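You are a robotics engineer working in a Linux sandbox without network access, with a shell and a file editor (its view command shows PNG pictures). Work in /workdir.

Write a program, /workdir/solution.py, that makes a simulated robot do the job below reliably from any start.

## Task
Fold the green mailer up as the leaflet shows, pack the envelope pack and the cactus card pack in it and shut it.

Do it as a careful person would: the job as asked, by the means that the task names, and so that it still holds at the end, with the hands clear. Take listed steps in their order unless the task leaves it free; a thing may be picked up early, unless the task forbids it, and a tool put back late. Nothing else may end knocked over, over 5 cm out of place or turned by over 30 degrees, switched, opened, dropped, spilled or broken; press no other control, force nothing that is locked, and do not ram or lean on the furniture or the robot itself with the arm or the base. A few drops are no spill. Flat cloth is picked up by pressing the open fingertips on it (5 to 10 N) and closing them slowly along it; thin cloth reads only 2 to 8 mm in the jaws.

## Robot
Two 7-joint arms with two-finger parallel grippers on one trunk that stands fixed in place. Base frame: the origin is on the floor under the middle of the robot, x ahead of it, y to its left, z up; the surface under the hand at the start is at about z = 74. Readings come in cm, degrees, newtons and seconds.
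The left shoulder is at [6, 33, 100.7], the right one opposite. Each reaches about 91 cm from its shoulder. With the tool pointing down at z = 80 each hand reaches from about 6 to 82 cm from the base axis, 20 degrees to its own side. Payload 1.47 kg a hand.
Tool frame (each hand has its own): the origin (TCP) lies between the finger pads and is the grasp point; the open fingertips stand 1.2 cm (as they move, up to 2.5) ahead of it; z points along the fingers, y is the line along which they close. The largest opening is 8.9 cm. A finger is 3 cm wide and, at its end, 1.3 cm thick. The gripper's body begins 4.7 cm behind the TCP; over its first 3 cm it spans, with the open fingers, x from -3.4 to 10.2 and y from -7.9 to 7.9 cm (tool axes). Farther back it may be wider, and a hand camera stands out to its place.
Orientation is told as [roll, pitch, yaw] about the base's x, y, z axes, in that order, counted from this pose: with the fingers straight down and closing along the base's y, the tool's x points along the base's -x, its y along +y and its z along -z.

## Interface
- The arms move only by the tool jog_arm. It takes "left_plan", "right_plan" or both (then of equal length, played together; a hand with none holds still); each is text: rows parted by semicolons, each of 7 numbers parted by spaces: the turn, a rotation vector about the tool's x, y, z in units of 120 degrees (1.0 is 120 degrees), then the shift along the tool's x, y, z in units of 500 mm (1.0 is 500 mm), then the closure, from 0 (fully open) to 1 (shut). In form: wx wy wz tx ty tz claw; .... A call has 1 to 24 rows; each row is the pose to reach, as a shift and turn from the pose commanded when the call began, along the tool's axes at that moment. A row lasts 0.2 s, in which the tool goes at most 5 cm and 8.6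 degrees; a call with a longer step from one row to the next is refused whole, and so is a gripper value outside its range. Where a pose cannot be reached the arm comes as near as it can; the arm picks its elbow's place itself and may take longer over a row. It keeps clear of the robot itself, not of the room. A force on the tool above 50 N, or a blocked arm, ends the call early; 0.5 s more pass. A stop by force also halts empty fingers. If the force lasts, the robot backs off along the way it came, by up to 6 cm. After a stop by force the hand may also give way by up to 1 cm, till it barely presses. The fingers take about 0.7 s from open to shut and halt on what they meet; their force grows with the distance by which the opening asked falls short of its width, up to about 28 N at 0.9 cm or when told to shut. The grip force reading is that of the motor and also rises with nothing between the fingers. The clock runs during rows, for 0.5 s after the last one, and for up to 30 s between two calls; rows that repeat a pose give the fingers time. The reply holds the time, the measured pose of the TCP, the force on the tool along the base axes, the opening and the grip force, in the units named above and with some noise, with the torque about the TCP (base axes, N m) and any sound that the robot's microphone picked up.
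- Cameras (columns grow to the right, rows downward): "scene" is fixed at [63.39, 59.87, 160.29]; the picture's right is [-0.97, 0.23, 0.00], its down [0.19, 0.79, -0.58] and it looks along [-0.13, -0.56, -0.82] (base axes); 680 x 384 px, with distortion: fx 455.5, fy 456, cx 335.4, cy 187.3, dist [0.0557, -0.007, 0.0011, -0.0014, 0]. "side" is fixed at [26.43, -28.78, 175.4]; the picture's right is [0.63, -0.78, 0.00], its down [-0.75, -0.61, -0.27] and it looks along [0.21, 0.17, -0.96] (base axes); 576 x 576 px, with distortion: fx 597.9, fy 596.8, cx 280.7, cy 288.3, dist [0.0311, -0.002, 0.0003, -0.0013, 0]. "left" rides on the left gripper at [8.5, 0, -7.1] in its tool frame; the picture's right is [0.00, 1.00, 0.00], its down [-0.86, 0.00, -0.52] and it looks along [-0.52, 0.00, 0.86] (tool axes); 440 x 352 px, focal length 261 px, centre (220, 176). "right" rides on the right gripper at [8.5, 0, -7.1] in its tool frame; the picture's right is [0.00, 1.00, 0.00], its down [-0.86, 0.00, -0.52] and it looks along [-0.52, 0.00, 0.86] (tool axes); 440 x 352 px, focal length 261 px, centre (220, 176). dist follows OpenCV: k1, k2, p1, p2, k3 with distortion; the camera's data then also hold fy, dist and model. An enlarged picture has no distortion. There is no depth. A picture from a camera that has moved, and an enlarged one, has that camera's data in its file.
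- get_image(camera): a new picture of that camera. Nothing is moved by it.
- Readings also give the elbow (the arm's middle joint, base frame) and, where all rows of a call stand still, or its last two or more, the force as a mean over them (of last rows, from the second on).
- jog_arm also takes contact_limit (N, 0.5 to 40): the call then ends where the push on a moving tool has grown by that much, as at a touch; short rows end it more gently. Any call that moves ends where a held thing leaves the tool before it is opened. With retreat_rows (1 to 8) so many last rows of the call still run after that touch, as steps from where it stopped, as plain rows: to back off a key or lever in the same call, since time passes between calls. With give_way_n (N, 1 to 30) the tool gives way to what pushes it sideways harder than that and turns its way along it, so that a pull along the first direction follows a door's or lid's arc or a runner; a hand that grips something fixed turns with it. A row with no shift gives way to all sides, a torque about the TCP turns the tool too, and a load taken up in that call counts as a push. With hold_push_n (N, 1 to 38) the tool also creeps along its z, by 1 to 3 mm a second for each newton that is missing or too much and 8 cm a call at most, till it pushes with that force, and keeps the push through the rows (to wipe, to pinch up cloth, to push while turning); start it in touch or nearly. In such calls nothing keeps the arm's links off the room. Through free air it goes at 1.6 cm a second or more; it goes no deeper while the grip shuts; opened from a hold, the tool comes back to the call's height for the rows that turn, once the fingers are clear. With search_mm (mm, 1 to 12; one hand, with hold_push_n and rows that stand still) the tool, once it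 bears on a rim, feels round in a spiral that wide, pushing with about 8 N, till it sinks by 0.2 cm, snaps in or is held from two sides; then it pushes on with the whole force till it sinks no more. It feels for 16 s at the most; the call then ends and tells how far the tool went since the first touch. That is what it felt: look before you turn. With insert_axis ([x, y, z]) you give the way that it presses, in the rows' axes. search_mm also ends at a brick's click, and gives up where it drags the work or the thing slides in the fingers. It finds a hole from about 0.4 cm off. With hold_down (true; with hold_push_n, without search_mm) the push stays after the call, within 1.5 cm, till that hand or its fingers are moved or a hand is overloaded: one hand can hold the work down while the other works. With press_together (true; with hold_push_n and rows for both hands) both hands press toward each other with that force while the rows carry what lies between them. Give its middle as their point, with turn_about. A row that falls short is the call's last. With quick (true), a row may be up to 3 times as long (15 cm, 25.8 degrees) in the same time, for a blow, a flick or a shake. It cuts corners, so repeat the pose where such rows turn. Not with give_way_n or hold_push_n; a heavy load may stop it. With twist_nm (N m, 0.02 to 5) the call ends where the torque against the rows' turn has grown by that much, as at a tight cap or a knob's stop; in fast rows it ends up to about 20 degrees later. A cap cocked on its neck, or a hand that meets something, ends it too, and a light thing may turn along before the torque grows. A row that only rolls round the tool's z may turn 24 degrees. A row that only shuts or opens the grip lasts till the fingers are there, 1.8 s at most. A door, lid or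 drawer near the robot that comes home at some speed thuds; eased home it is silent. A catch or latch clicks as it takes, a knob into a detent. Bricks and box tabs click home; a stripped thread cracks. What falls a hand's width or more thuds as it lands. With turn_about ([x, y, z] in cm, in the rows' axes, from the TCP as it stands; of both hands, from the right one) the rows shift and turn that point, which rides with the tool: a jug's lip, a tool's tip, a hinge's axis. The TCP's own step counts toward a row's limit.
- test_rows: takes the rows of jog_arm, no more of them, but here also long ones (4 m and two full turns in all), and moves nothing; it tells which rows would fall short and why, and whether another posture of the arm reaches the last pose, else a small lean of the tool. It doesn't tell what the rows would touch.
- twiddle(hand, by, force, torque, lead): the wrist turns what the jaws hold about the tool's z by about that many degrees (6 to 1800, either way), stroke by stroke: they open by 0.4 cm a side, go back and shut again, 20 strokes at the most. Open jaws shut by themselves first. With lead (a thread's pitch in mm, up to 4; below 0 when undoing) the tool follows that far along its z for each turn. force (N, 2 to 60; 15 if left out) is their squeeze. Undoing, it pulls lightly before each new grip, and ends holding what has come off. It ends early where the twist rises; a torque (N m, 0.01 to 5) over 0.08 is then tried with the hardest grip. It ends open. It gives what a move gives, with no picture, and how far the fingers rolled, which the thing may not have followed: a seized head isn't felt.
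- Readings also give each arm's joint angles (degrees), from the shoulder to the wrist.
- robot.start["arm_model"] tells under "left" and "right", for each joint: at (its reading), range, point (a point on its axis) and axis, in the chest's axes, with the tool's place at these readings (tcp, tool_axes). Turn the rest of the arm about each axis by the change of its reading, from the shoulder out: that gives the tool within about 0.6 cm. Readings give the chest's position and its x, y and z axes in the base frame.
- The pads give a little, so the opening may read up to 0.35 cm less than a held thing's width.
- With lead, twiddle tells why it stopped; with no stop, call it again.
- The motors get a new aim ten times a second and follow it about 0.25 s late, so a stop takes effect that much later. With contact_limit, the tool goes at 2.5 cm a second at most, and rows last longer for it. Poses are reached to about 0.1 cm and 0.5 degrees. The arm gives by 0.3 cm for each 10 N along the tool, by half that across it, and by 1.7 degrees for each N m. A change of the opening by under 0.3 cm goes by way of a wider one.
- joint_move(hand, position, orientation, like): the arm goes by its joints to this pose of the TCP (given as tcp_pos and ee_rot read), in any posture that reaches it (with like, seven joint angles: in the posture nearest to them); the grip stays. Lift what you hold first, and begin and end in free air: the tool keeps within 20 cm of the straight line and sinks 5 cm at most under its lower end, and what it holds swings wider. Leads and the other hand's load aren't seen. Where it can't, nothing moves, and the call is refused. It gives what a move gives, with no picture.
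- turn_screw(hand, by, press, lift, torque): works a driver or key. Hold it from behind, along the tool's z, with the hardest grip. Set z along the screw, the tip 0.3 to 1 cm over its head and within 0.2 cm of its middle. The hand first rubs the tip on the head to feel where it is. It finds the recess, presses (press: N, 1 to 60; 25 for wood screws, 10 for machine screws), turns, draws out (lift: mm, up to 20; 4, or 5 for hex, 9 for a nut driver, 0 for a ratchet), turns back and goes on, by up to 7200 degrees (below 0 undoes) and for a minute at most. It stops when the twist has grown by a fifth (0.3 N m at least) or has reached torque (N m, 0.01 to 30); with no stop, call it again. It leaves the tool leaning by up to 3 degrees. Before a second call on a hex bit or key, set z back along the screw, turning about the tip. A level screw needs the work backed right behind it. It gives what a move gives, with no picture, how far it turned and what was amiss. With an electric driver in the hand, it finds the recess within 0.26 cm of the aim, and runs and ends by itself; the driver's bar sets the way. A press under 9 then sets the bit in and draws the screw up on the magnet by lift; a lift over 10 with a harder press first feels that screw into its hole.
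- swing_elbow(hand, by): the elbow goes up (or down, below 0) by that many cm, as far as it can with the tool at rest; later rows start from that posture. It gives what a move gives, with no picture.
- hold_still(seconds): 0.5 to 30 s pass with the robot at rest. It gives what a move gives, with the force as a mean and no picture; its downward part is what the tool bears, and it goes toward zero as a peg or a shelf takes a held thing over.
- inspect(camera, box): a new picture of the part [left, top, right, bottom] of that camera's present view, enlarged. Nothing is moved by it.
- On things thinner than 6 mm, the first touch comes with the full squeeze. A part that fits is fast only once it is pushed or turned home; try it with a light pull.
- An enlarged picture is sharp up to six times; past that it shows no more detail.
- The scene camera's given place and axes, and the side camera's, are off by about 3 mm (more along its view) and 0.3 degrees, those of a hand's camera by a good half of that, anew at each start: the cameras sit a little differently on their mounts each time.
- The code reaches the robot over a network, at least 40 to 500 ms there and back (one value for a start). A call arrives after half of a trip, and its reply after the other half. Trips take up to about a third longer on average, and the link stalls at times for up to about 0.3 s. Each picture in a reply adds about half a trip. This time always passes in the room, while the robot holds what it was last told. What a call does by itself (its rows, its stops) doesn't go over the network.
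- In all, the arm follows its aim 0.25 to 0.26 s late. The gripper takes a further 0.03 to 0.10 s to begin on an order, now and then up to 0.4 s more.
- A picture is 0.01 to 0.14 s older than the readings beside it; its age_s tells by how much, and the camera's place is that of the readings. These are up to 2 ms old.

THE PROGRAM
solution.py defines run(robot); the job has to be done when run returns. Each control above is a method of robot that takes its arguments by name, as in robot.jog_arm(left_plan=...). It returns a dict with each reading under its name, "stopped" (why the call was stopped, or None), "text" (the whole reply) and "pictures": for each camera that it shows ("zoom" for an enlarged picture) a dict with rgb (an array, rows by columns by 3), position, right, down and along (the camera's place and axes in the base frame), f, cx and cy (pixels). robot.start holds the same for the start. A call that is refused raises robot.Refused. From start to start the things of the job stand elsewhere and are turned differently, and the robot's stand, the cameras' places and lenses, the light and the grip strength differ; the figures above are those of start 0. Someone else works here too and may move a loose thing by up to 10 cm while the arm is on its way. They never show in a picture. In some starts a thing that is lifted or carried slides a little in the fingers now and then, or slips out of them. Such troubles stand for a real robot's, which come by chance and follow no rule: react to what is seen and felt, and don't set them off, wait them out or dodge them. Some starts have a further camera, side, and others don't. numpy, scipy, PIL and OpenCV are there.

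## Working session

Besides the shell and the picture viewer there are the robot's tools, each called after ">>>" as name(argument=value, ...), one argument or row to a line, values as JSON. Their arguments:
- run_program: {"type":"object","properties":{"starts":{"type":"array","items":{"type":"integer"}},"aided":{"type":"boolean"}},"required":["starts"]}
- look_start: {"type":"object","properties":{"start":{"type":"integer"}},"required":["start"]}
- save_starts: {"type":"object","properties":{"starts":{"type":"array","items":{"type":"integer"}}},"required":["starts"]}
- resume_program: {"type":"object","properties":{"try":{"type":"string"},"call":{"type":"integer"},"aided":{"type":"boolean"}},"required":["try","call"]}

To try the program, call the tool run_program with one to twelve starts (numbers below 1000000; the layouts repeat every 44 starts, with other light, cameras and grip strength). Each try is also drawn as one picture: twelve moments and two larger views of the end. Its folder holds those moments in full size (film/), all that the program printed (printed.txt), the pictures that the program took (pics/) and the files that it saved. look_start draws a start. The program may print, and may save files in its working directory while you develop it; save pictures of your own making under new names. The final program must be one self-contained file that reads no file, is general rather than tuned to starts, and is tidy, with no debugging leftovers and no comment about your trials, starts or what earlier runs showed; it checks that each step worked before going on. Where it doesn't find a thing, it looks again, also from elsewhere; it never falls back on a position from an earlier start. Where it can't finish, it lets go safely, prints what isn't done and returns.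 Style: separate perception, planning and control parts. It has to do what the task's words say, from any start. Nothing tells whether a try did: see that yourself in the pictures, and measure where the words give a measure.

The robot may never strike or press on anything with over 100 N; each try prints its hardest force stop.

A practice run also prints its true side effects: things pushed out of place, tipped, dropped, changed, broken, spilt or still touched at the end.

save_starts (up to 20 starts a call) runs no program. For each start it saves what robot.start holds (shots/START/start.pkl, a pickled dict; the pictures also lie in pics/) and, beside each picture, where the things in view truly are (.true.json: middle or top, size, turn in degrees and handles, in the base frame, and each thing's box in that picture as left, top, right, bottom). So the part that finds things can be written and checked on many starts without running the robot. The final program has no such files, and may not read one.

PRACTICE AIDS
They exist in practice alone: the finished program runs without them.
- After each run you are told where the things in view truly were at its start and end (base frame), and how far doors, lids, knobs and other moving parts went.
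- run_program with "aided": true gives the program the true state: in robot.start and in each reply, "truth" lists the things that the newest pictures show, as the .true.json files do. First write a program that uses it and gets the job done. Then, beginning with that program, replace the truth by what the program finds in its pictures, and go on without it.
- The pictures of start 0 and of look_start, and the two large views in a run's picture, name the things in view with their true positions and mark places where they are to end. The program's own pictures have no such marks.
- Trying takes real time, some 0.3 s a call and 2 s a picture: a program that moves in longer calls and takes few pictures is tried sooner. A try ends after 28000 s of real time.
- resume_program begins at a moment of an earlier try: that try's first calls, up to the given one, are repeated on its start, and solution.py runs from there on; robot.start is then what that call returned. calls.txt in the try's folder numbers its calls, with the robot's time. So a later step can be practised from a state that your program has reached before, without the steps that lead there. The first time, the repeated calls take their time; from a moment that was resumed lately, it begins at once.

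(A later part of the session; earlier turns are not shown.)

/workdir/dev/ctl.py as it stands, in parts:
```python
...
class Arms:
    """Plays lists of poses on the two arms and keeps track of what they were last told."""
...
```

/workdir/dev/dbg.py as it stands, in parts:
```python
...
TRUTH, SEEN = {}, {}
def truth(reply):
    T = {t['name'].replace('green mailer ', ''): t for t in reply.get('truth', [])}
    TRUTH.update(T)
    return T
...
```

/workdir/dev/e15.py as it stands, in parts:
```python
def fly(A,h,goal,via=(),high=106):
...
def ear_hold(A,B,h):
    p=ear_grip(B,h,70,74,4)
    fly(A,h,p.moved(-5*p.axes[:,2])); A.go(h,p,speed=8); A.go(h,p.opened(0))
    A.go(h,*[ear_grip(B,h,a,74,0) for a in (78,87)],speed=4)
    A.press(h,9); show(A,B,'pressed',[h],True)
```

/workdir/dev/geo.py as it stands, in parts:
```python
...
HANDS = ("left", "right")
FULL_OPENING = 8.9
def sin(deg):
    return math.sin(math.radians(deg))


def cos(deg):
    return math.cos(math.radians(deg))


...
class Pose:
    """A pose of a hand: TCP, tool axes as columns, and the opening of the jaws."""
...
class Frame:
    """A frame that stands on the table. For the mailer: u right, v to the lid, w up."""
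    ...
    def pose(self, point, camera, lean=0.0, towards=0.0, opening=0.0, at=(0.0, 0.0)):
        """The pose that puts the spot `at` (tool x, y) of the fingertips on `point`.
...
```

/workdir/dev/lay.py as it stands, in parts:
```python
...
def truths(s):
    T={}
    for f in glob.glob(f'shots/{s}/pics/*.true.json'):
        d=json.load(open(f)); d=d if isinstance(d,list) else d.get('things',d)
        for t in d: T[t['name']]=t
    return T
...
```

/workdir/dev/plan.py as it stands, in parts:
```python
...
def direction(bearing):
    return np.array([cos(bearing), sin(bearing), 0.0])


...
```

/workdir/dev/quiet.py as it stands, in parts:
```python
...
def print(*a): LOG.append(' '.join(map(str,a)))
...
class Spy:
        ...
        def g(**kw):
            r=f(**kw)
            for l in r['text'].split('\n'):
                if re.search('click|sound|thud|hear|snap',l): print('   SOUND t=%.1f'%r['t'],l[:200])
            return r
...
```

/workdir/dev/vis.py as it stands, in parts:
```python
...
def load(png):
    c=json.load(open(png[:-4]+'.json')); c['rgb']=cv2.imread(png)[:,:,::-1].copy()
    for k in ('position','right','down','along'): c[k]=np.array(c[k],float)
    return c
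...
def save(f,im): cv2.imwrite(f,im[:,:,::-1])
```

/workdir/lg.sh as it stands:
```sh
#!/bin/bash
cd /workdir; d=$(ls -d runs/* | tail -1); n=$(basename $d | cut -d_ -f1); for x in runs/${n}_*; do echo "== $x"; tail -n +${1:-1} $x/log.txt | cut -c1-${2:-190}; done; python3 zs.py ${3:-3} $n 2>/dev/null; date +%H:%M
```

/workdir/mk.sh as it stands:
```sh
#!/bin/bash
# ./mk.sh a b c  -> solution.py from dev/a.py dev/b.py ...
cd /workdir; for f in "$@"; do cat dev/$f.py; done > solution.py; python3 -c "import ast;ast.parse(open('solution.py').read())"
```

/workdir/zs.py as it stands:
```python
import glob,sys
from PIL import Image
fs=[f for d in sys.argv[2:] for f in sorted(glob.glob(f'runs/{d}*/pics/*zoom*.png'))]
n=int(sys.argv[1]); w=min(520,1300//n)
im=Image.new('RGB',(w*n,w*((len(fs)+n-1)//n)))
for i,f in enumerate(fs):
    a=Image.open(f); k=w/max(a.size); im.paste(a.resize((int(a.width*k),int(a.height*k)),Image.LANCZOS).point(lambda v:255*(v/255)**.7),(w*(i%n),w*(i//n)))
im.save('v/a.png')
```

>>> resume_program(
  try="039_start10",
  call=162,
  aided=true,
)

```text
start 10: the program ran to its end; ended at 385 s after 56 calls; force stops 0; side effects: mailer left back ear is still touched; picture: runs/043_start10/film.png
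truly, at the start (base frame, cm): green mailer middle [43.7, 13.9, 74.1], turned -79.0 degrees; envelope pack middle [49.0, -15.3, 74.8], turned -35.0 degrees; green mailer inside top [44.1, 14.0, 74.2], turned -79.0 degrees; cactus card pack middle [37.1, -19.8, 74.9], turned -63.0 degrees; mailer leaflet middle [73.9, -19.0, 87.3], turned -90.0 degrees; green mailer front wall middle [35.1, 12.1, 74.1], turned to 0.0 degrees (shut 90.0, open 0.0); green mailer right inner wall middle [47.4, -4.3, 74.1], turned to 0.0 degrees (shut 90.0, open 0.0); green mailer left front ear middle [32.9, 23.4, 74.1], turned to -0.0 degrees (shut 90.0, open 0.0); green mailer right front ear middle [37.5, 0.9, 74.1], turned to -0.0 degrees (shut 90.0, open 0.0); green mailer left outer wall middle [41.3, 25.7, 74.1], turned to -0.0 degrees (shut 90.0, open 0.0); green mailer right outer wall middle [46.1, 2.0, 74.1], turned to -0.0 degrees (shut 90.0, open 0.0); green mailer right wall top middle [46.8, -1.1, 74.1], turned to 0.0 degrees (shut 90.0, open 0.0); green mailer back wall middle [52.4, 15.6, 74.1], turned to -0.0 degrees (shut 90.0, open 0.0); green mailer left wall top middle [40.6, 28.9, 74.1], turned to 0.0 degrees (shut 90.0, open 0.0); green mailer left back ear middle [49.9, 26.8, 74.1], turned to 0.0 degrees (shut 90.0, open 0.0); green mailer left inner wall middle [40.0, 32.0, 74.1], turned to 0.0 degrees (shut 90.0, open 0.0)
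truly, at the end (base frame, cm): green mailer middle [44.5, 3.6, 74.1], turned -95.0 degrees; envelope pack middle [51.1, -29.0, 74.8], turned 0.0 degrees; green mailer inside top [44.9, 3.6, 74.2], turned -95.0 degrees; cactus card pack middle [37.1, -28.9, 74.9], turned 0.0 degrees; green mailer left back ear middle [48.8, 12.6, 77.1], turned to 78.7 degrees (shut 90.0, open 0.0); green mailer left front ear middle [41.7, 13.4, 77.2], turned to 75.8 degrees (shut 90.0, open 0.0); green mailer left outer wall middle [45.5, 15.6, 74.6], turned to 9.9 degrees (shut 90.0, open 0.0); green mailer left wall top middle [45.8, 18.8, 75.2], turned to 0.2 degrees (shut 90.0, open 0.0); green mailer right wall top middle [43.8, -5.2, 80.1], turned to 86.8 degrees (shut 90.0, open 0.0); green mailer left inner wall middle [46.0, 21.9, 75.7], turned to 0.1 degrees (shut 90.0, open 0.0); green mailer right front ear middle [40.3, -4.9, 77.2], turned to 89.5 degrees (shut 90.0, open 0.0); green mailer left lid wing middle [52.7, 13.5, 85.9], turned to 0.1 degrees (shut 90.0, open 0.0); green mailer right inner wall middle [43.8, -4.9, 77.2], turned to 92.5 degrees (shut 90.0, open 0.0); green mailer right outer wall middle [43.8, -5.5, 77.1], turned to 89.5 degrees (shut 90.0, open 0.0); green mailer right lid wing middle [51.0, -7.5, 85.9], turned to 0.3 degrees (shut 90.0, open 0.0); green mailer right back ear middle [47.3, -5.5, 77.1], turned to 89.5 degrees (shut 90.0, open 0.0)
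truly, parts that move: green mailer front wall turns from 90 (shut) to 0 (open) degrees: 0 at the start, 0 to 0 on the way, 0 at the end; green mailer right inner wall turns from 90 (shut) to 0 (open) degrees: 0 at the start, 0 to 0 on the way, 0 at the end; green mailer left front ear turns from 90 (shut) to 0 (open) degrees: -0 at the start, -0 to -0 on the way, -0 at the end; green mailer right front ear turns from 90 (shut) to 0 (open) degrees: -0 at the start, -0 to -0 on the way, -0 at the end; green mailer left outer wall turns from 90 (shut) to 0 (open) degrees: -0 at the start, -0 to -0 on the way, -0 at the end; green mailer right outer wall turns from 90 (shut) to 0 (open) degrees: -0 at the start, -0 to -0 on the way, -0 at the end; green mailer right wall top turns from 90 (shut) to 0 (open) degrees: 0 at the start, 0 to 0 on the way, 0 at the end; green mailer back wall turns from 90 (shut) to 0 (open) degrees: -0 at the start, -0 to -0 on the way, -0 at the end
end t=384.6 [ 6.64 -1.49  9.72] [-0.6  1.3 -0.3] w0.03 g22 ow 89.5 top 86.8 in 92.5 yaw -95.0
```

```bash
cd /workdir; ./lg.sh 6 220 2
```

```text
== runs/043_start10
up t=319 R[ 8.3 -2.1  5.7] F[ 2.1 -1.7  1.5] w4.6 [ 52  11 -31 150 118  52 -76] [44.2, 4.0, 74.2] -98.0 1 rwt=31 lbe=82 row=91 riw=11 rfe=96 rbe=104  
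flap t=320 R[ 7.5 -2.1  5.3] F[ 1.5 -0.1  3.7] w4.0 [ 63   7 -22 143 104  12 -54] rwt=73 riw=24 rfe=98  
flap t=322 R[ 7.5 -1.9  3.9] F[-0.2  1.8  1.6] w3.6 [ 93  14 -48 146  33   8  17] rwt=72 riw=71 row=88 rfe=89 rbe=89  
flap t=323 R[ 8.1 -2.   2.5] F[-1.2  0.2  0.8] w2.4 [104  23 -58 142  24  16  27] rwt=69 riw=103 fw=82  
start t=322.7 [ 9.01 -0.22  2.52] [-1.2  0.1  0.8] w2.42 g1 ow 89.4 top 69.2 in 102.7 yaw -97.0 
raised t=323.7 [ 7.82 -1.94  3.36] [-1.1  0.8  1. ] w2.42 g0 ow 88.7 top 62.3 in 91.1 yaw -99.0 
shut t=324.9 [ 8.77 -1.94  3.29] [-1.9  3.1 -0.2] w0.68 g12 ow 89.9 top 67.7 in 112.4 yaw -98.0 
slide t=326.1 [ 8.85 -1.9   3.25] [-0.7  2.4  3.7] w0.68 g11 ow 89.9 top 67.8 in 112.3 yaw -98.0 
slide t=327.3 [ 8.84 -1.9   3.26] [ 1.8 -1.3 12.5] w0.68 g12 ow 90.0 top 68.0 in 112.1 yaw -98.0 
slide t=328.4 [ 8.79 -1.89  3.03] [ 4.6 -3.  17.9] w0.68 g12 ow 90.4 top 71.4 in 108.8 yaw -98.0 
slide t=329.6 [ 8.72 -1.81  2.79] [ 3.3 -2.3 17.6] w0.68 g12 ow 90.2 top 75.0 in 105.3 yaw -98.0 
slide t=330.7 [ 8.72 -1.66  2.57] [ 3.6 -2.1 18.1] w0.68 g12 ow 90.1 top 79.5 in 100.9 yaw -98.0 
wait t=334.3 [ 8.7  -1.66  2.53] [ 3.6 -1.5 17.6] w0.68 g11 ow 90.0 top 82.6 in 97.8 yaw -98.0 
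loose t=336.1 [ 8.71 -1.62  2.51] [-0.2  0.2  0.2] w0.98 g0 ow 89.6 top 81.1 in 98.1 yaw -98.0 
raised t=337.2 [ 8.67 -2.04  3.32] [-0.6  0.4  0.1] w0.98 g0 ow 89.6 top 81.0 in 98.3 yaw -98.0 
shut t=338.0 [ 8.78 -1.94  3.37] [-2.5  2.6  0.1] w0.67 g27 ow 89.6 top 81.0 in 99.4 yaw -98.0 
slide t=339.1 [ 8.73 -1.88  3.19] [-0.7  0.2  5.7] w0.67 g27 ow 89.6 top 81.2 in 99.2 yaw -98.0 
slide t=340.3 [ 8.72 -1.88  3.18] [ 1.3 -0.4 10.1] w0.67 g28 ow 89.8 top 81.1 in 99.3 yaw -98.0 
slide t=341.4 [ 8.69 -1.87  3.17] [ 4.9 -5.6 21.8] w0.67 g28 ow 90.1 top 81.3 in 99.1 yaw -98.0 
slide t=342.6 [ 8.66 -1.96  3.25] [ 5.4 -7.9 30.9] w0.67 g28 ow 90.3 top 82.0 in 98.4 yaw -98.0 
   SOUND t=343.7 heard: click, click
slide t=343.7 [ 8.66 -1.78  3.2 ] [  8.7 -10.6  38.2] w0.67 g28 ow 90.4 top 87.5 in 93.0 yaw -98.0 heard: click, click
wait t=347.2 [ 8.63 -1.73  3.17] [  8.8 -10.   38.3] w0.67 g28 ow 90.3 top 87.9 in 92.5 yaw -98.0 
loose t=349.3 [ 8.8  -1.87  3.  ] [ 0.3 -0.2  0.2] w0.92 g0 ow 89.5 top 87.0 in 92.3 yaw -98.0 
raised t=350.5 [ 8.71 -1.88  3.38] [-0.3 -0.6  0.2] w0.92 g0 ow 89.5 top 86.9 in 92.4 yaw -98.0 
off t=352.4 [ 8.62 -2.04 11.08] [ 0.4 -0.9 -0.3] w3.01 g0 ow 89.5 top 86.9 in 92.4 yaw -98.0 
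touch t=363.2 [ 8.75 -1.57  6.38] [-0.3  0.   0.3] w0.03 g22 ow 89.5 top 86.9 in 92.4 yaw -98.0 
down t=364.7 [ 8.74 -1.56  6.37] [ 0.4 -0.5  2.5] w0.03 g22 ow 89.5 top 86.9 in 92.4 yaw -98.0 
down t=366.3 [ 8.73 -1.57  6.36] [ 0.8 -1.2  4.6] w0.03 g21 ow 89.6 top 86.9 in 92.4 yaw -98.0 
down t=367.8 [ 8.53 -1.55  6.34] [ 1.1 -2.6  8.5] w0.03 g22 ow 90.2 top 86.9 in 92.4 yaw -98.0 
down t=369.4 [ 8.51 -1.54  6.34] [ 1.6 -4.1 12.5] w0.03 g22 ow 90.4 top 86.8 in 92.4 yaw -98.0 
up t=370.9 [ 8.61 -1.37  7.58] [0.4 0.5 0.3] w0.03 g22 ow 89.5 top 86.8 in 92.5 yaw -97.0 
later t=374.5 [ 8.6  -1.37  7.57] [-0.  -0.  -0.1] w0.03 g21 ow 89.5 top 86.8 in 92.5 yaw -97.0 
pull t=378.6 [ 7.47 -1.45  4.78] [-1.7  0.4 -0. ] w0.03 g22 ow 89.5 top 86.8 in 92.5 yaw -95.0 
pull t=379.9 [ 7.64 -1.52  4.93] [-3.4  1.4 -0.1] w0.03 g22 ow 89.5 top 86.8 in 92.5 yaw -95.0 
pull t=381.3 [ 7.8  -1.42  4.83] [-3.9  1.5 -0.4] w0.03 g22 ow 89.5 top 86.8 in 92.5 yaw -95.0 
pull t=382.6 [ 8.02 -1.5   4.88] [-6.   2.1 -0.1] w0.03 g22 ow 89.5 top 86.8 in 92.5 yaw -95.0 
end t=384.6 [ 6.64 -1.49  9.72] [-0.6  1.3 -0.3] w0.03 g22 ow 89.5 top 86.8 in 92.5 yaw -95.0 
10:35
```

```bash
cd /workdir
cat dev/lay.py dev/vis.py dev/e10.py; python3 - <<'E'
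import sys; sys.path.insert(0,'dev')
from lay import *
for s in range(20):
    T=truths(s); g=lambda n:(T[n].get('centre'),T[n].get('yaw')) if n in T else None
    print(s,g('green mailer'),g('mailer leaflet'),g('envelope pack'),g('cactus card pack'))
print([T for T in truths(3).values() if 'leaflet' in T['name']])
E
```

```text
exec(open('dev/geo.py').read()); exec(open('dev/vis.py').read())
import glob,os,sys
def truths(s):
    T={}
    for f in glob.glob(f'shots/{s}/pics/*.true.json'):
        d=json.load(open(f)); d=d if isinstance(d,list) else d.get('things',d)
        for t in d: T[t['name']]=t
    return T
def top(s,xr=(20,105),yr=(-30,60),k=5,cam='scene'):
    f=f'shots/{s}/pics/000_{cam}.png'
    if not os.path.exists(f): f=f'shots/{s}/pics/000_scene.png'
    im=gam(ortho(load(f),(0,0,74),(1,0,0),(0,1,0),xr,yr,k),.7).copy(); m=truths(s)['green mailer']
    B=Frame(*m['centre'],m['yaw'])
    for n,p in outlines({}).items():
        q=B.world(p); cv2.polylines(im,[np.int32(np.c_[(q[:,0]-xr[0])*k,(yr[1]-q[:,1])*k]*8)],True,(255,255,0),1,cv2.LINE_AA,3)
    cv2.putText(im,str(s),(5,20),0,.7,(255,0,0),2); return im
import json, numpy as np, cv2
def load(png):
    c=json.load(open(png[:-4]+'.json')); c['rgb']=cv2.imread(png)[:,:,::-1].copy()
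    for k in ('position','right','down','along'): c[k]=np.array(c[k],float)
    return c
def project(c,P):
    d=np.asarray(P,float)-c['position']
    z=d@c['along']; x=d@c['right']/z; y=d@c['down']/z
    if 'dist' in c:
        k1,k2,p1,p2,k3=c['dist']; r=x*x+y*y; s=1+k1*r+k2*r*r+k3*r**3
        x,y=x*s+2*p1*x*y+p2*(r+2*x*x), y*s+p1*(r+2*y*y)+2*p2*x*y
    return np.stack([c['f']*x+c['cx'],c.get('fy',c['f'])*y+c['cy']],-1)
def ortho(c,o,ex,ey,xr,yr,s):
    xs=np.arange(xr[0],xr[1],1/s); ys=np.arange(yr[1],yr[0],-1/s)
    P=np.asarray(o)+xs[None,:,None]*np.asarray(ex)+ys[:,None,None]*np.asarray(ey)
    uv=project(c,P).astype(np.float32)-0.5
    return cv2.remap(c['rgb'],uv[...,0],uv[...,1],cv2.INTER_CUBIC)
def grid(im,xr,yr,s,step=1,lab=2):
    im=im.copy(); o=im.copy()
    for x in np.arange(np.ceil(xr[0]),xr[1],step):
        cv2.line(o,(int(round((x-xr[0])*s)),0),(int(round((x-xr[0])*s)),im.shape[0]),(255,255,0),1)
    for y in np.arange(np.ceil(yr[0]),yr[1],step):
        cv2.line(o,(0,int(round((yr[1]-y)*s))),(im.shape[1],int(round((yr[1]-y)*s))),(255,255,0),1)
    im=cv2.addWeighted(im,.8,o,.2,0)
    for x in np.arange(np.ceil(xr[0]),xr[1],step):
        if x%lab==0: cv2.putText(im,'%d'%x,(int((x-xr[0])*s)-6,12),0,.4,(255,255,255))
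    for y in np.arange(np.ceil(yr[0]),yr[1],step):
        if y%lab==0: cv2.putText(im,'%d'%y,(0,int((yr[1]-y)*s)+4),0,.4,(255,255,255))
    return im
def gam(im,g=.6): return (255*(im/255.)**g).astype(np.uint8)
def save(f,im): cv2.imwrite(f,im[:,:,::-1])

CORNER={-134:(78.2,15.6,0,4),-119:(76,18,0,3),-122:(71.6,12.6,-9,2),-110:(69.2,13.8,-1,1.5),4:(68,5.5,2,1.5)}
def jam(A):
    robot=A.robot; B0=Frame(*TRUTH['green mailer']['centre'][:2],74,TRUTH['green mailer']['yaw'])
    c=CORNER[min(CORNER,key=lambda k:abs(k-B0.yaw))]; C=Frame(*c[:2],74,c[2])
    A.travel('right',Frame(35,-30,74,0).pose((0,0,25),0),100)
    B=true_frame(A)
    at=(0,9,CARD); d=np.array([-10,0,0.])
    cam=min((90,270),key=lambda c:abs(wrist_twist('left',B.pose(at,c))))
    p=B.pose(at,cam,opening=FULL_OPENING)
    A.travel('left',p.moved(Z*.7),85); A.press('left',14); p=A.aim['left']
    r=A.move({'left':[Pose(p.pos+d,p.axes,FULL_OPENING)]},speed=4,hold_push_n=14)
    A.go('left',A.aim['left'].moved(Z*3))
    B=true_frame(A); C=Frame(*B.world(B0.local(C.origin))[:2],74,C.yaw+wrap(B.yaw-B0.yaw)); print(C.origin,C.yaw)
    P=np.array([0,-c[3],0]); Hw=B.world((3,2,CARD)); b=math.degrees(math.atan2(*(C.world(P)-Hw)[1::-1]))-C.yaw; print('pull',b)
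    p=C.pose(C.local(Hw),b+180)
    if abs(wrist_twist('left',p))>160: p=C.pose(C.local(Hw),b+90)
    push=lambda s:C.pose(P+(0.9,0,1.5)+s*direction(b),40,45,230)
    A.travel('left',p.moved(Z*.7),78)
    A.travel('right',push(-2.5),90)
    A.press('left',20)
    print(A.move({'left':[A.aim['left']]*12},hold_push_n=35,hold_down=True))
    show(A,C,'ready',joints=True)
    snap(A,C,'scene',7,(0,0,0))
    s=0; A.move({'right':[push(s)]*3},speed=3); t0=A.reading['t']
    for k in range(30):
        f=-(C.axes.T@A.force('right'))@direction(b)
        if k>3 and f<6: print('FREE'); break
        s+=np.clip((25-f)*.09,-.5,1.0)
        r=A.move({'right':[push(s)]*3},speed=3)
        if r: print(r); break
        A.wait(1 if k<3 else 10)
        if k%3==0: show(A,C,'%.1f'%s)
        if s>9: break
    show(A,C,'end %.1f'%s)
    A.go('right',push(s-5)); snap(A,C,'scene',7,s*.5*direction(b))
def chain(A):
    A.travel('right',Frame(35,-30,74,0).pose((0,0,25),270),100)
    B=drag(A,Frame(39.5,15.3,74,0))
    back_wall(A); snap(A,B,'scene')
    front_wall(A); snap(A,B,'scene')
    carry(A,Frame(41,5,74,-90))
    B=true_frame(A); park(A,'left',B)
    grip_wall(A,B,'right'); B=true_frame(A); ears(A,B,'left'); release(A,B,'right'); park(A,'right',B)
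    B=true_frame(A); grip_wall(A,B,'left'); B=true_frame(A); ears(A,B,'right'); snap(A,B,span=16)
    flap(A,B,'right')
def run(robot):
    A=Arms(robot); truth(robot.start)
    (jam if TRUTH['green mailer']['centre'][2]>74.15 else chain)(A)
0 ([51.8, 8.9, 74.2], 4.0) None ([59.1, -14.4, 74.8], 133.0) ([39.2, -22.9, 74.9], 137.0)
1 ([53.9, 11.4, 74.2], -116.0) None ([64.4, -21.3, 74.8], 106.0) ([43.5, -22.8, 74.9], -164.0)
2 ([43.6, 23.2, 74.1], -62.0) None ([56.8, -2.8, 74.8], -124.0) ([42.1, -8.2, 74.9], -73.0)
3 ([60.2, 31.1, 74.2], -116.0) ([82.3, -6.9, 87.3], -98.0) ([47.6, -1.7, 74.8], 79.0) ([57.2, -13.8, 74.9], -152.0)
4 ([52.6, 8.0, 74.2], -119.0) ([73.4, -16.8, 87.3], -91.0) ([54.9, -24.9, 74.8], -127.0) ([33.4, -19.6, 74.9], 130.0)
5 ([58.9, 26.1, 74.2], -134.0) None ([62.0, -6.3, 74.8], -111.0) ([48.4, -17.4, 74.9], -145.0)
6 ([47.8, 14.5, 74.1], -88.0) None ([54.3, -16.0, 74.8], -169.0) ([60.9, -26.8, 74.9], 49.0)
7 ([63.8, 27.3, 74.1], 164.0) None ([60.3, -19.0, 74.8], 129.0) ([45.8, -23.1, 74.9], -59.0)
8 ([62.2, 20.2, 74.1], -79.0) None ([70.1, -18.9, 74.8], -143.0) ([57.6, -24.2, 74.9], -114.0)
9 ([50.6, 24.8, 74.1], -61.0) None ([47.2, -15.6, 74.8], 44.0) ([60.2, -2.8, 74.9], 18.0)
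10 ([43.7, 13.9, 74.1], -79.0) ([73.9, -19.0, 87.3], -90.0) ([49.0, -15.3, 74.8], -35.0) ([37.1, -19.8, 74.9], -63.0)
11 ([59.4, 13.9, 74.2], -117.0) None ([50.2, -14.4, 74.8], 69.0) ([64.6, -23.8, 74.9], -85.0)
12 ([57.0, 29.0, 74.2], -119.0) None ([63.5, -4.6, 74.8], -167.0) ([60.5, -16.9, 74.9], 134.0)
13 ([57.1, 23.3, 74.1], -80.0) None ([64.9, -12.1, 74.8], -168.0) ([51.4, -7.0, 74.9], -39.0)
14 ([49.9, 33.8, 74.2], -6.0) ([77.0, 8.9, 87.3], -88.0) ([57.4, 2.7, 74.8], -12.0) ([41.2, -7.0, 74.9], -114.0)
15 ([57.0, 4.7, 74.1], -74.0) None ([61.6, -25.7, 74.8], 67.0) ([49.9, -28.3, 74.9], 142.0)
16 ([52.5, 29.4, 74.2], -122.0) ([77.4, -8.0, 87.3], -99.0) ([53.9, -5.7, 74.8], 61.0) ([47.0, -18.1, 74.9], -33.0)
17 ([53.9, 11.3, 74.2], -73.0) ([77.9, -17.1, 87.3], -93.0) ([55.9, -30.8, 74.8], 70.0) ([41.7, -18.3, 74.9], -73.0)
18 ([46.6, 29.8, 74.2], -110.0) ([77.6, -6.7, 87.3], -91.0) ([51.1, -17.1, 74.8], -24.0) ([47.8, -4.7, 74.9], -96.0)
19 ([41.2, 26.7, 74.1], -107.0) None ([49.5, -3.7, 74.8], -171.0) ([49.2, -16.5, 74.9], -76.0)
[{'name': 'mailer leaflet', 'centre': [82.3, -6.9, 87.3], 'size': [42.0, 19.3, 26.5], 'yaw': -98.0, 'tilt': 0, 'foot_top_z': [74.0, 100.5], 'box': [0, 241, 78, 329]}]
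```

```bash
cd /workdir; python3 - <<'E'
from PIL import Image
im=Image.new('RGB',(4*400,5*226))
for s in range(20): im.paste(Image.open(f'shots/{s}/pics/000_scene.png').resize((400,226),Image.LANCZOS),(400*(s%4),226*(s//4)))
im.save('v/a.png')
E
```

```text
(no output)
```

View /workdir/v/a.png

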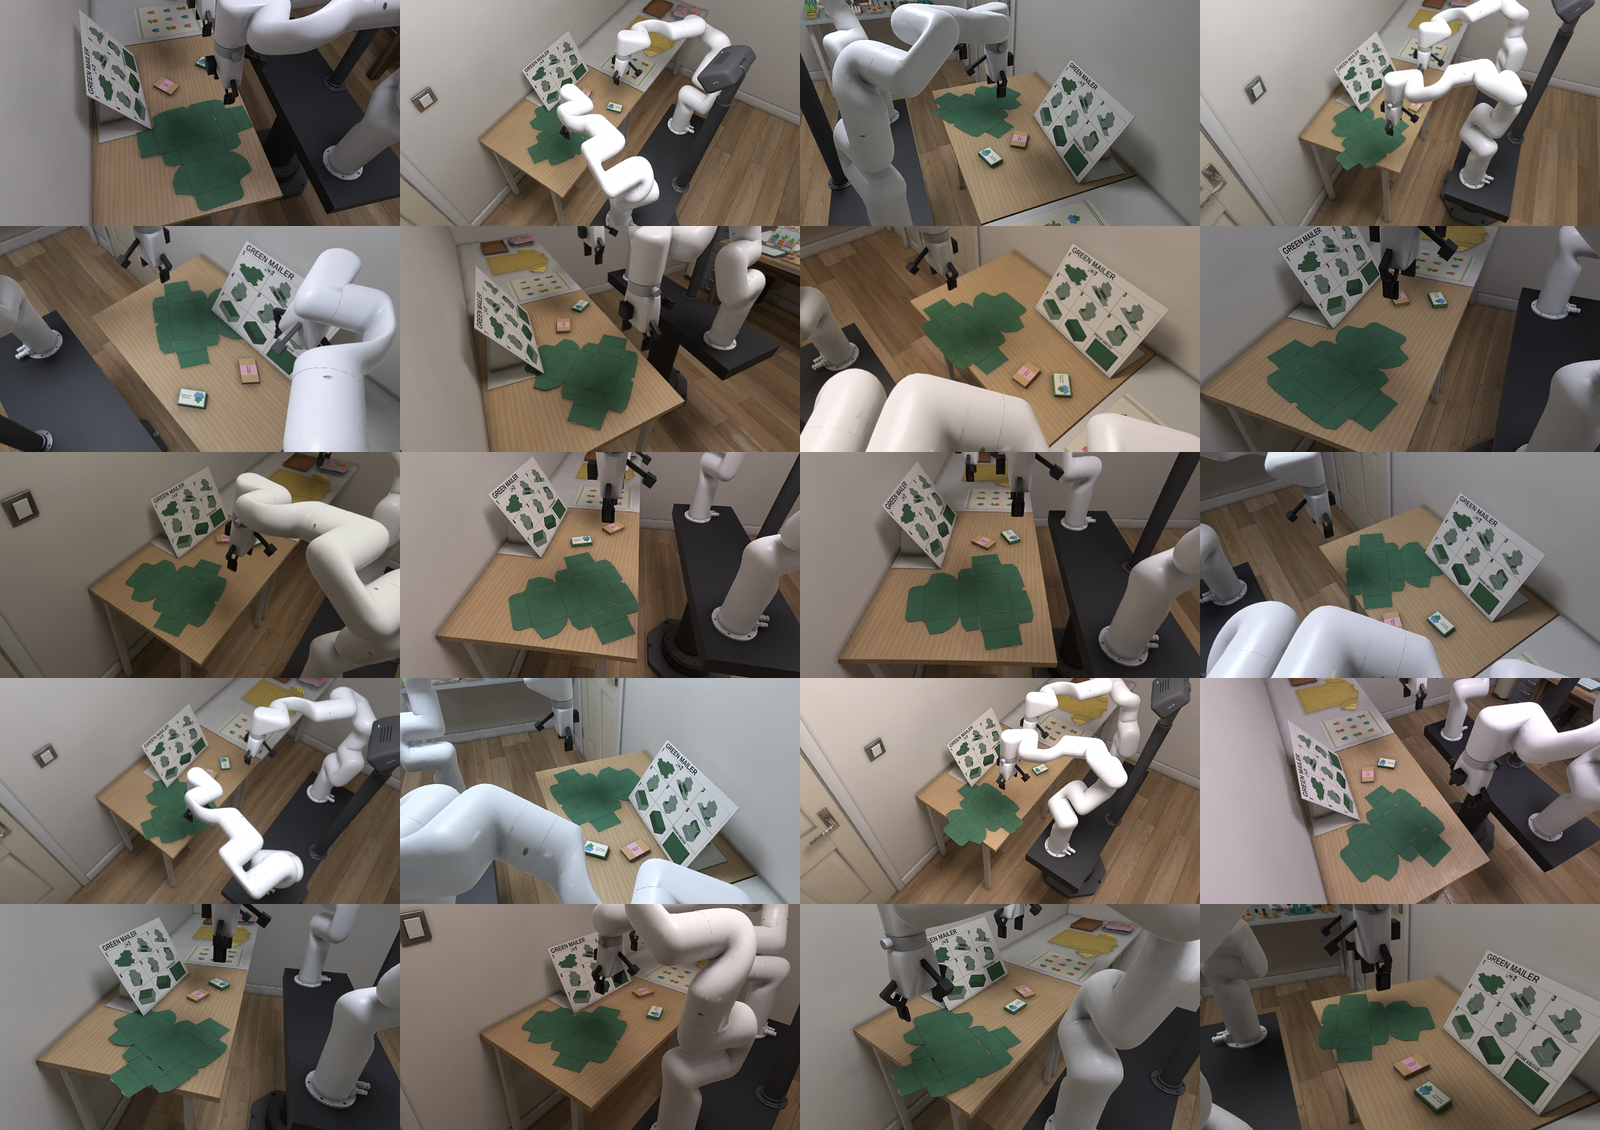

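```bash
cd /workdir; python3 - <<'E'
from PIL import Image
im=Image.new('RGB',(4*330,2*264))
for k,s in enumerate((0,3,8,14)):
  for j,h in enumerate(('left','right')): im.paste(Image.open(f'shots/{s}/pics/000_{h}.png').resize((330,264),Image.LANCZOS),(330*k,264*j))
im.save('v/a.png')
E
cat dev/clear.py; python3 -c "
import pickle;d=pickle.load(open('shots/0/start.pkl','rb'));print(d['arm_model'])"
```

```text
"""Offline tools: hand model, clearance to panels, IK, drawing."""
exec(open('/workdir/dev/geo.py').read())
np.set_printoptions(precision=2, suppress=True, linewidth=200)
def hand_boxes(opening):
    a,h=tip_ahead(opening),opening/2
    B={}
    for s,n in ((1,'+'),(-1,'-')):
        for name,x,y0,y1,z0,z1 in (('pad',1.5,h,h+.65,a-.9,a),('finger',1.5,h,h+1.25,a-4,a-.9),('joint',1.5,h+.2,h+2,a-5.2,a-4),
                              ('link',1.5,h+.6,h+3.3,a-6.6,a-5.2),('knuckle',.7,5,8.3,-8.6,-4.3)):
            B[name+n]=((-x,min(s*y0,s*y1),z0),(x,max(s*y0,s*y1),z1))
    B['body']=((-3.4,-5,-12),(3.4,5,-4.7))
    B['camera']=((7,-2.3,-10.1),(10.3,2.3,-6.2))
    B['stalk']=((3.4,-1,-12),(7,1,-9))
    B['backbox']=((-5.7,-1.8,-12),(-3.4,1.8,-7.9))
    B['wrist']=((-4.5,-4.5,-28),(4.5,4.5,-12))
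    return B
def poly_points(P,step=.3):
    """points on a planar polygon"""
    e1=P[1]-P[0]; e1/=np.linalg.norm(e1); n=np.zeros(3)
    for i in range(len(P)): n+=np.cross(P[i],P[(i+1)%len(P)])
    n/=np.linalg.norm(n); e2=np.cross(n,e1)
    q=np.c_[(P-P[0])@e1,(P-P[0])@e2].astype(np.float32)
    g=np.stack(np.meshgrid(np.arange(q[:,0].min(),q[:,0].max(),step*2),np.arange(q[:,1].min(),q[:,1].max(),step*2)),-1).reshape(-1,2)
    g=np.array([p for p in g if cv2.pointPolygonTest(q,(float(p[0]),float(p[1])),False)>=0]).reshape(-1,2)
    pts=[P[0]+g[:,:1]*e1+g[:,1:]*e2]
    for i in range(len(P)):
        a,b=P[i],P[(i+1)%len(P)]; k=max(2,int(np.linalg.norm(b-a)/step)); pts.append(np.linspace(a,b,k))
    return np.vstack(pts)
FLAT={n:poly_points(np.c_[np.array(p[3],float),np.zeros(len(p[3]))]) for n,p in PANELS.items()}
def panel_points(angles):
    return {n:FLAT[n]@r.T+t for n,(r,t) in folded(angles).items()}
def box_dist(pts,lo,hi):
    lo,hi=np.array(lo),np.array(hi); d=np.abs(pts-(lo+hi)/2)-(hi-lo)/2
    return np.linalg.norm(np.maximum(d,0),axis=1)+np.minimum(d.max(1),0)
def corners(lo,hi): return np.array([[x,y,z] for x in (lo[0],hi[0]) for y in (lo[1],hi[1]) for z in (lo[2],hi[2])])
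def hand_points(pose,step=1.):
    out=[]
    for lo,hi in hand_boxes(pose.opening).values():
        g=np.stack(np.meshgrid(*[np.linspace(l,h,max(2,int((h-l)/step)+1)) for l,h in zip(lo,hi)]),-1).reshape(-1,3); out.append(g)
    return np.vstack(out)@pose.axes.T+pose.pos
def clearance(pose,pts,skip=()):
    """pts: name->points (same frame as pose). returns sorted [(dist,part,thing)]"""
    out=[]
    for part,(lo,hi) in hand_boxes(pose.opening).items():
        for n,p in pts.items():
            if any(part.startswith(a) and b in n for a,b in skip): continue
            out.append((round(float(box_dist((p-pose.pos)@pose.axes,lo,hi).min()-.075),2),part,n))
        if not any(part.startswith(a) and b=='table' for a,b in skip):
            out.append((round(float((corners(lo,hi)@pose.axes.T+pose.pos)[:,2].min()),2),part,'table'))
    return sorted(out)
def brief(c,n=3):
    seen=set(); o=[]
    for d,p,t in c:
        if t not in seen: seen.add(t); o.append('%s/%s %.1f'%(p,t,d))
    return ', '.join(o[:n])
# ---- arm
M=eval(open('/workdir/dev/arm_model.txt').read()); CHEST=np.array([0,0,100.7])
def fk(h,q):
    m=M[h]; R=np.eye(3); t=np.zeros(3); ax=[]; pt=[]
    for i in range(7):
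        a=np.array(m['axis'][i]); a=a/np.linalg.norm(a); p=np.array(m['point'][i])
        ax.append(R@a); pt.append(R@p+t+CHEST)
        r=rot(a,q[i]-m['at'][i]); t=t+R@(p-r@p); R=R@r
    return R@np.array(m['tcp'])+t+CHEST,R@np.array(m['tool_axes']).T,np.array(ax),np.array(pt)
def ik(h,q,pose,n=30):
    q=np.array(q,float); lo,hi=np.array(M[h]['range']).T
    for _ in range(n):
        p,R,ax,pt=fk(h,q)
        e=np.r_[(pose.pos-p)/30,Rotation.from_matrix(pose.axes@R.T).as_rotvec()]
        J=np.vstack([np.cross(ax,p-pt).T/30,ax.T])
        Jp=J.T@np.linalg.inv(J@J.T+1e-3*np.eye(6))
        mid=np.array(M[h]['at'])*[1,0,0,1,0,1,0]; 
        push=-np.sign(q-(lo+hi)/2)*np.maximum(0,25-np.minimum(q-lo,hi-q))*.1
        push[2]-=.005*q[2]
        dq=np.degrees(Jp@e)+(np.eye(7)-Jp@J)@push
        q=np.clip(q+dq*min(1,10/max(1e-9,np.abs(dq).max())),lo,hi)
    p,R,_,_=fk(h,q)
    return q,np.linalg.norm(p-pose.pos),turn_between(R,pose.axes)
def draw(items,eye=(-.5,-1,.8),centre=(0,0,6),s=11,size=(520,440)):
    """items: list of (polygon, colour)"""
    d=np.array(eye,float); d/=np.linalg.norm(d); r=np.cross(Z,d) if abs(d[2])<.999 else X; r/=np.linalg.norm(r); u=np.cross(d,r)
    im=np.full((size[1],size[0],3),235,np.uint8); zb=np.full(im.shape[:2],-1e9); yy,xx=np.mgrid[:size[1],:size[0]]
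    for P,col in items:
        P=np.asarray(P,float)-centre; q=np.c_[size[0]/2+s*P@r,size[1]/2-s*P@u]; z=P@d
        m=np.zeros(im.shape[:2],np.uint8); cv2.fillPoly(m,[np.round(q).astype(np.int32)],1); cv2.polylines(m,[np.round(q).astype(np.int32)],True,2)
        k=np.linalg.lstsq(np.c_[q,np.ones(len(q))],z,rcond=1e-3)[0]; zz=np.clip(k[0]*xx+k[1]*yy+k[2],z.min(),z.max())
        w=(m>0)&(zz>zb-.05); n=np.cross(P[1]-P[0],P[2]-P[1]); n/=np.linalg.norm(n)+1e-9
        im[w]=np.array(col)*(.6+.4*abs(n@np.array([.3,-.5,.81]))); im[w&(m==2)]=0; zb[w]=zz[w]
    return im
def items_of(angles,*poses):
    it=[(P,(90,190,90)) for P in outlines(angles).values()]
    for k,pose in enumerate(poses):
        for lo,hi in hand_boxes(pose.opening).values():
            c=corners(lo,hi)@pose.axes.T+pose.pos
            for f in ((0,1,3,2),(4,5,7,6),(0,1,5,4),(2,3,7,6),(0,2,6,4),(1,3,7,5)): it.append((c[list(f)],((230,170,150),(150,170,230))[k%2]))
    return itTraceback (most recent call last):
  File "<string>", line 2, in <module>
    import pickle;d=pickle.load(open('shots/0/start.pkl','rb'));print(d['arm_model'])
                                                                      ~^^^^^^^^^^^^^
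KeyError: 'arm_model'
```

View /workdir/v/a.png

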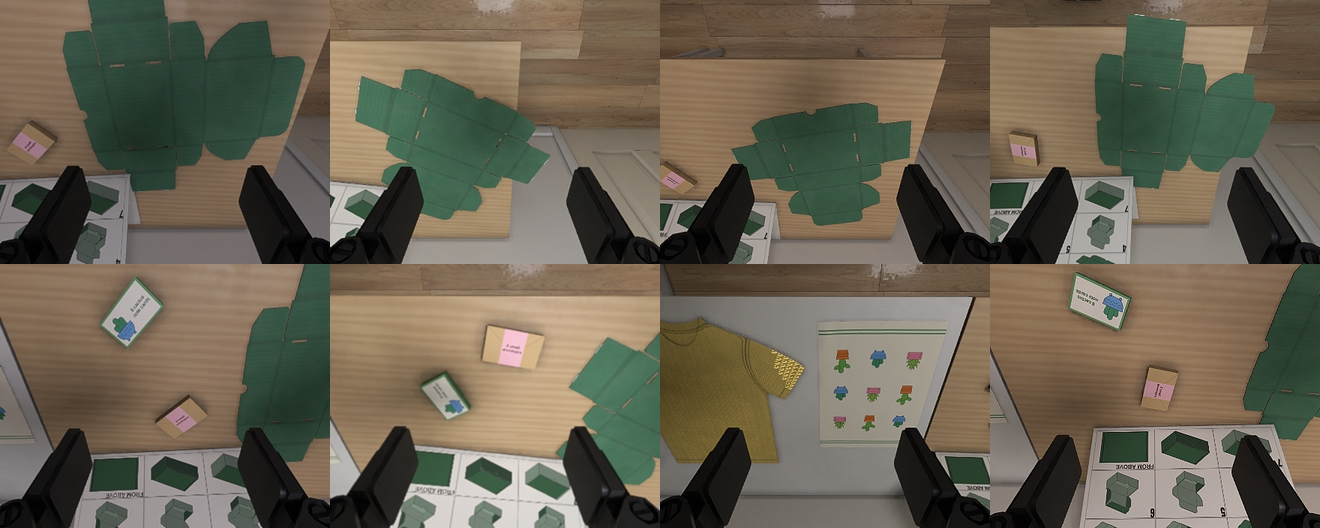

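```bash
cd /workdir; cat > dev/e19.py <<'E'
import json
def camera_pose(point,bearing,slope,dist):
    W=Frame(0,0,0,0); axes=W.pose((0,0,0),bearing,58.7-slope,bearing).axes
    return Pose(np.array(point)+dist*(direction(bearing)*cos(slope)+Z*sin(slope))-axes@(8.5,0,-7.1),axes,FULL_OPENING)
def run(robot):
    A=Arms(robot); truth(robot.start)
    for h,y in (('left',25),('right',-15)):
        fly(A,h,camera_pose((58,y,74),0,90,55),high=100); print(h,A.reading['t'],A.reading[h+'_joint angles'])
    for h in HANDS: truth(robot.get_image(camera=h))
    for n in ('envelope pack','cactus card pack'):
        c=robot.get_image(camera='right')['pictures']['right'] if n[0]=='e' else c
        d=np.array(TRUTH[n]['centre'])-np.array(c['position']); z=d@np.array(c['along'])
        x,y=c['f']*(d@np.array(c['right']))/z+c['cx'],c['f']*(d@np.array(c['down']))/z+c['cy']
        robot.inspect(camera='right',box=[int(x-55),int(y-44),int(x+55),int(y+44)])
    json.dump(TRUTH,open('truth.json','w'))
E
./mk.sh geo ctl plan dbg st walls e12 e13 e14 e15 e16 e19 quiet
```

```text
(no output)
```

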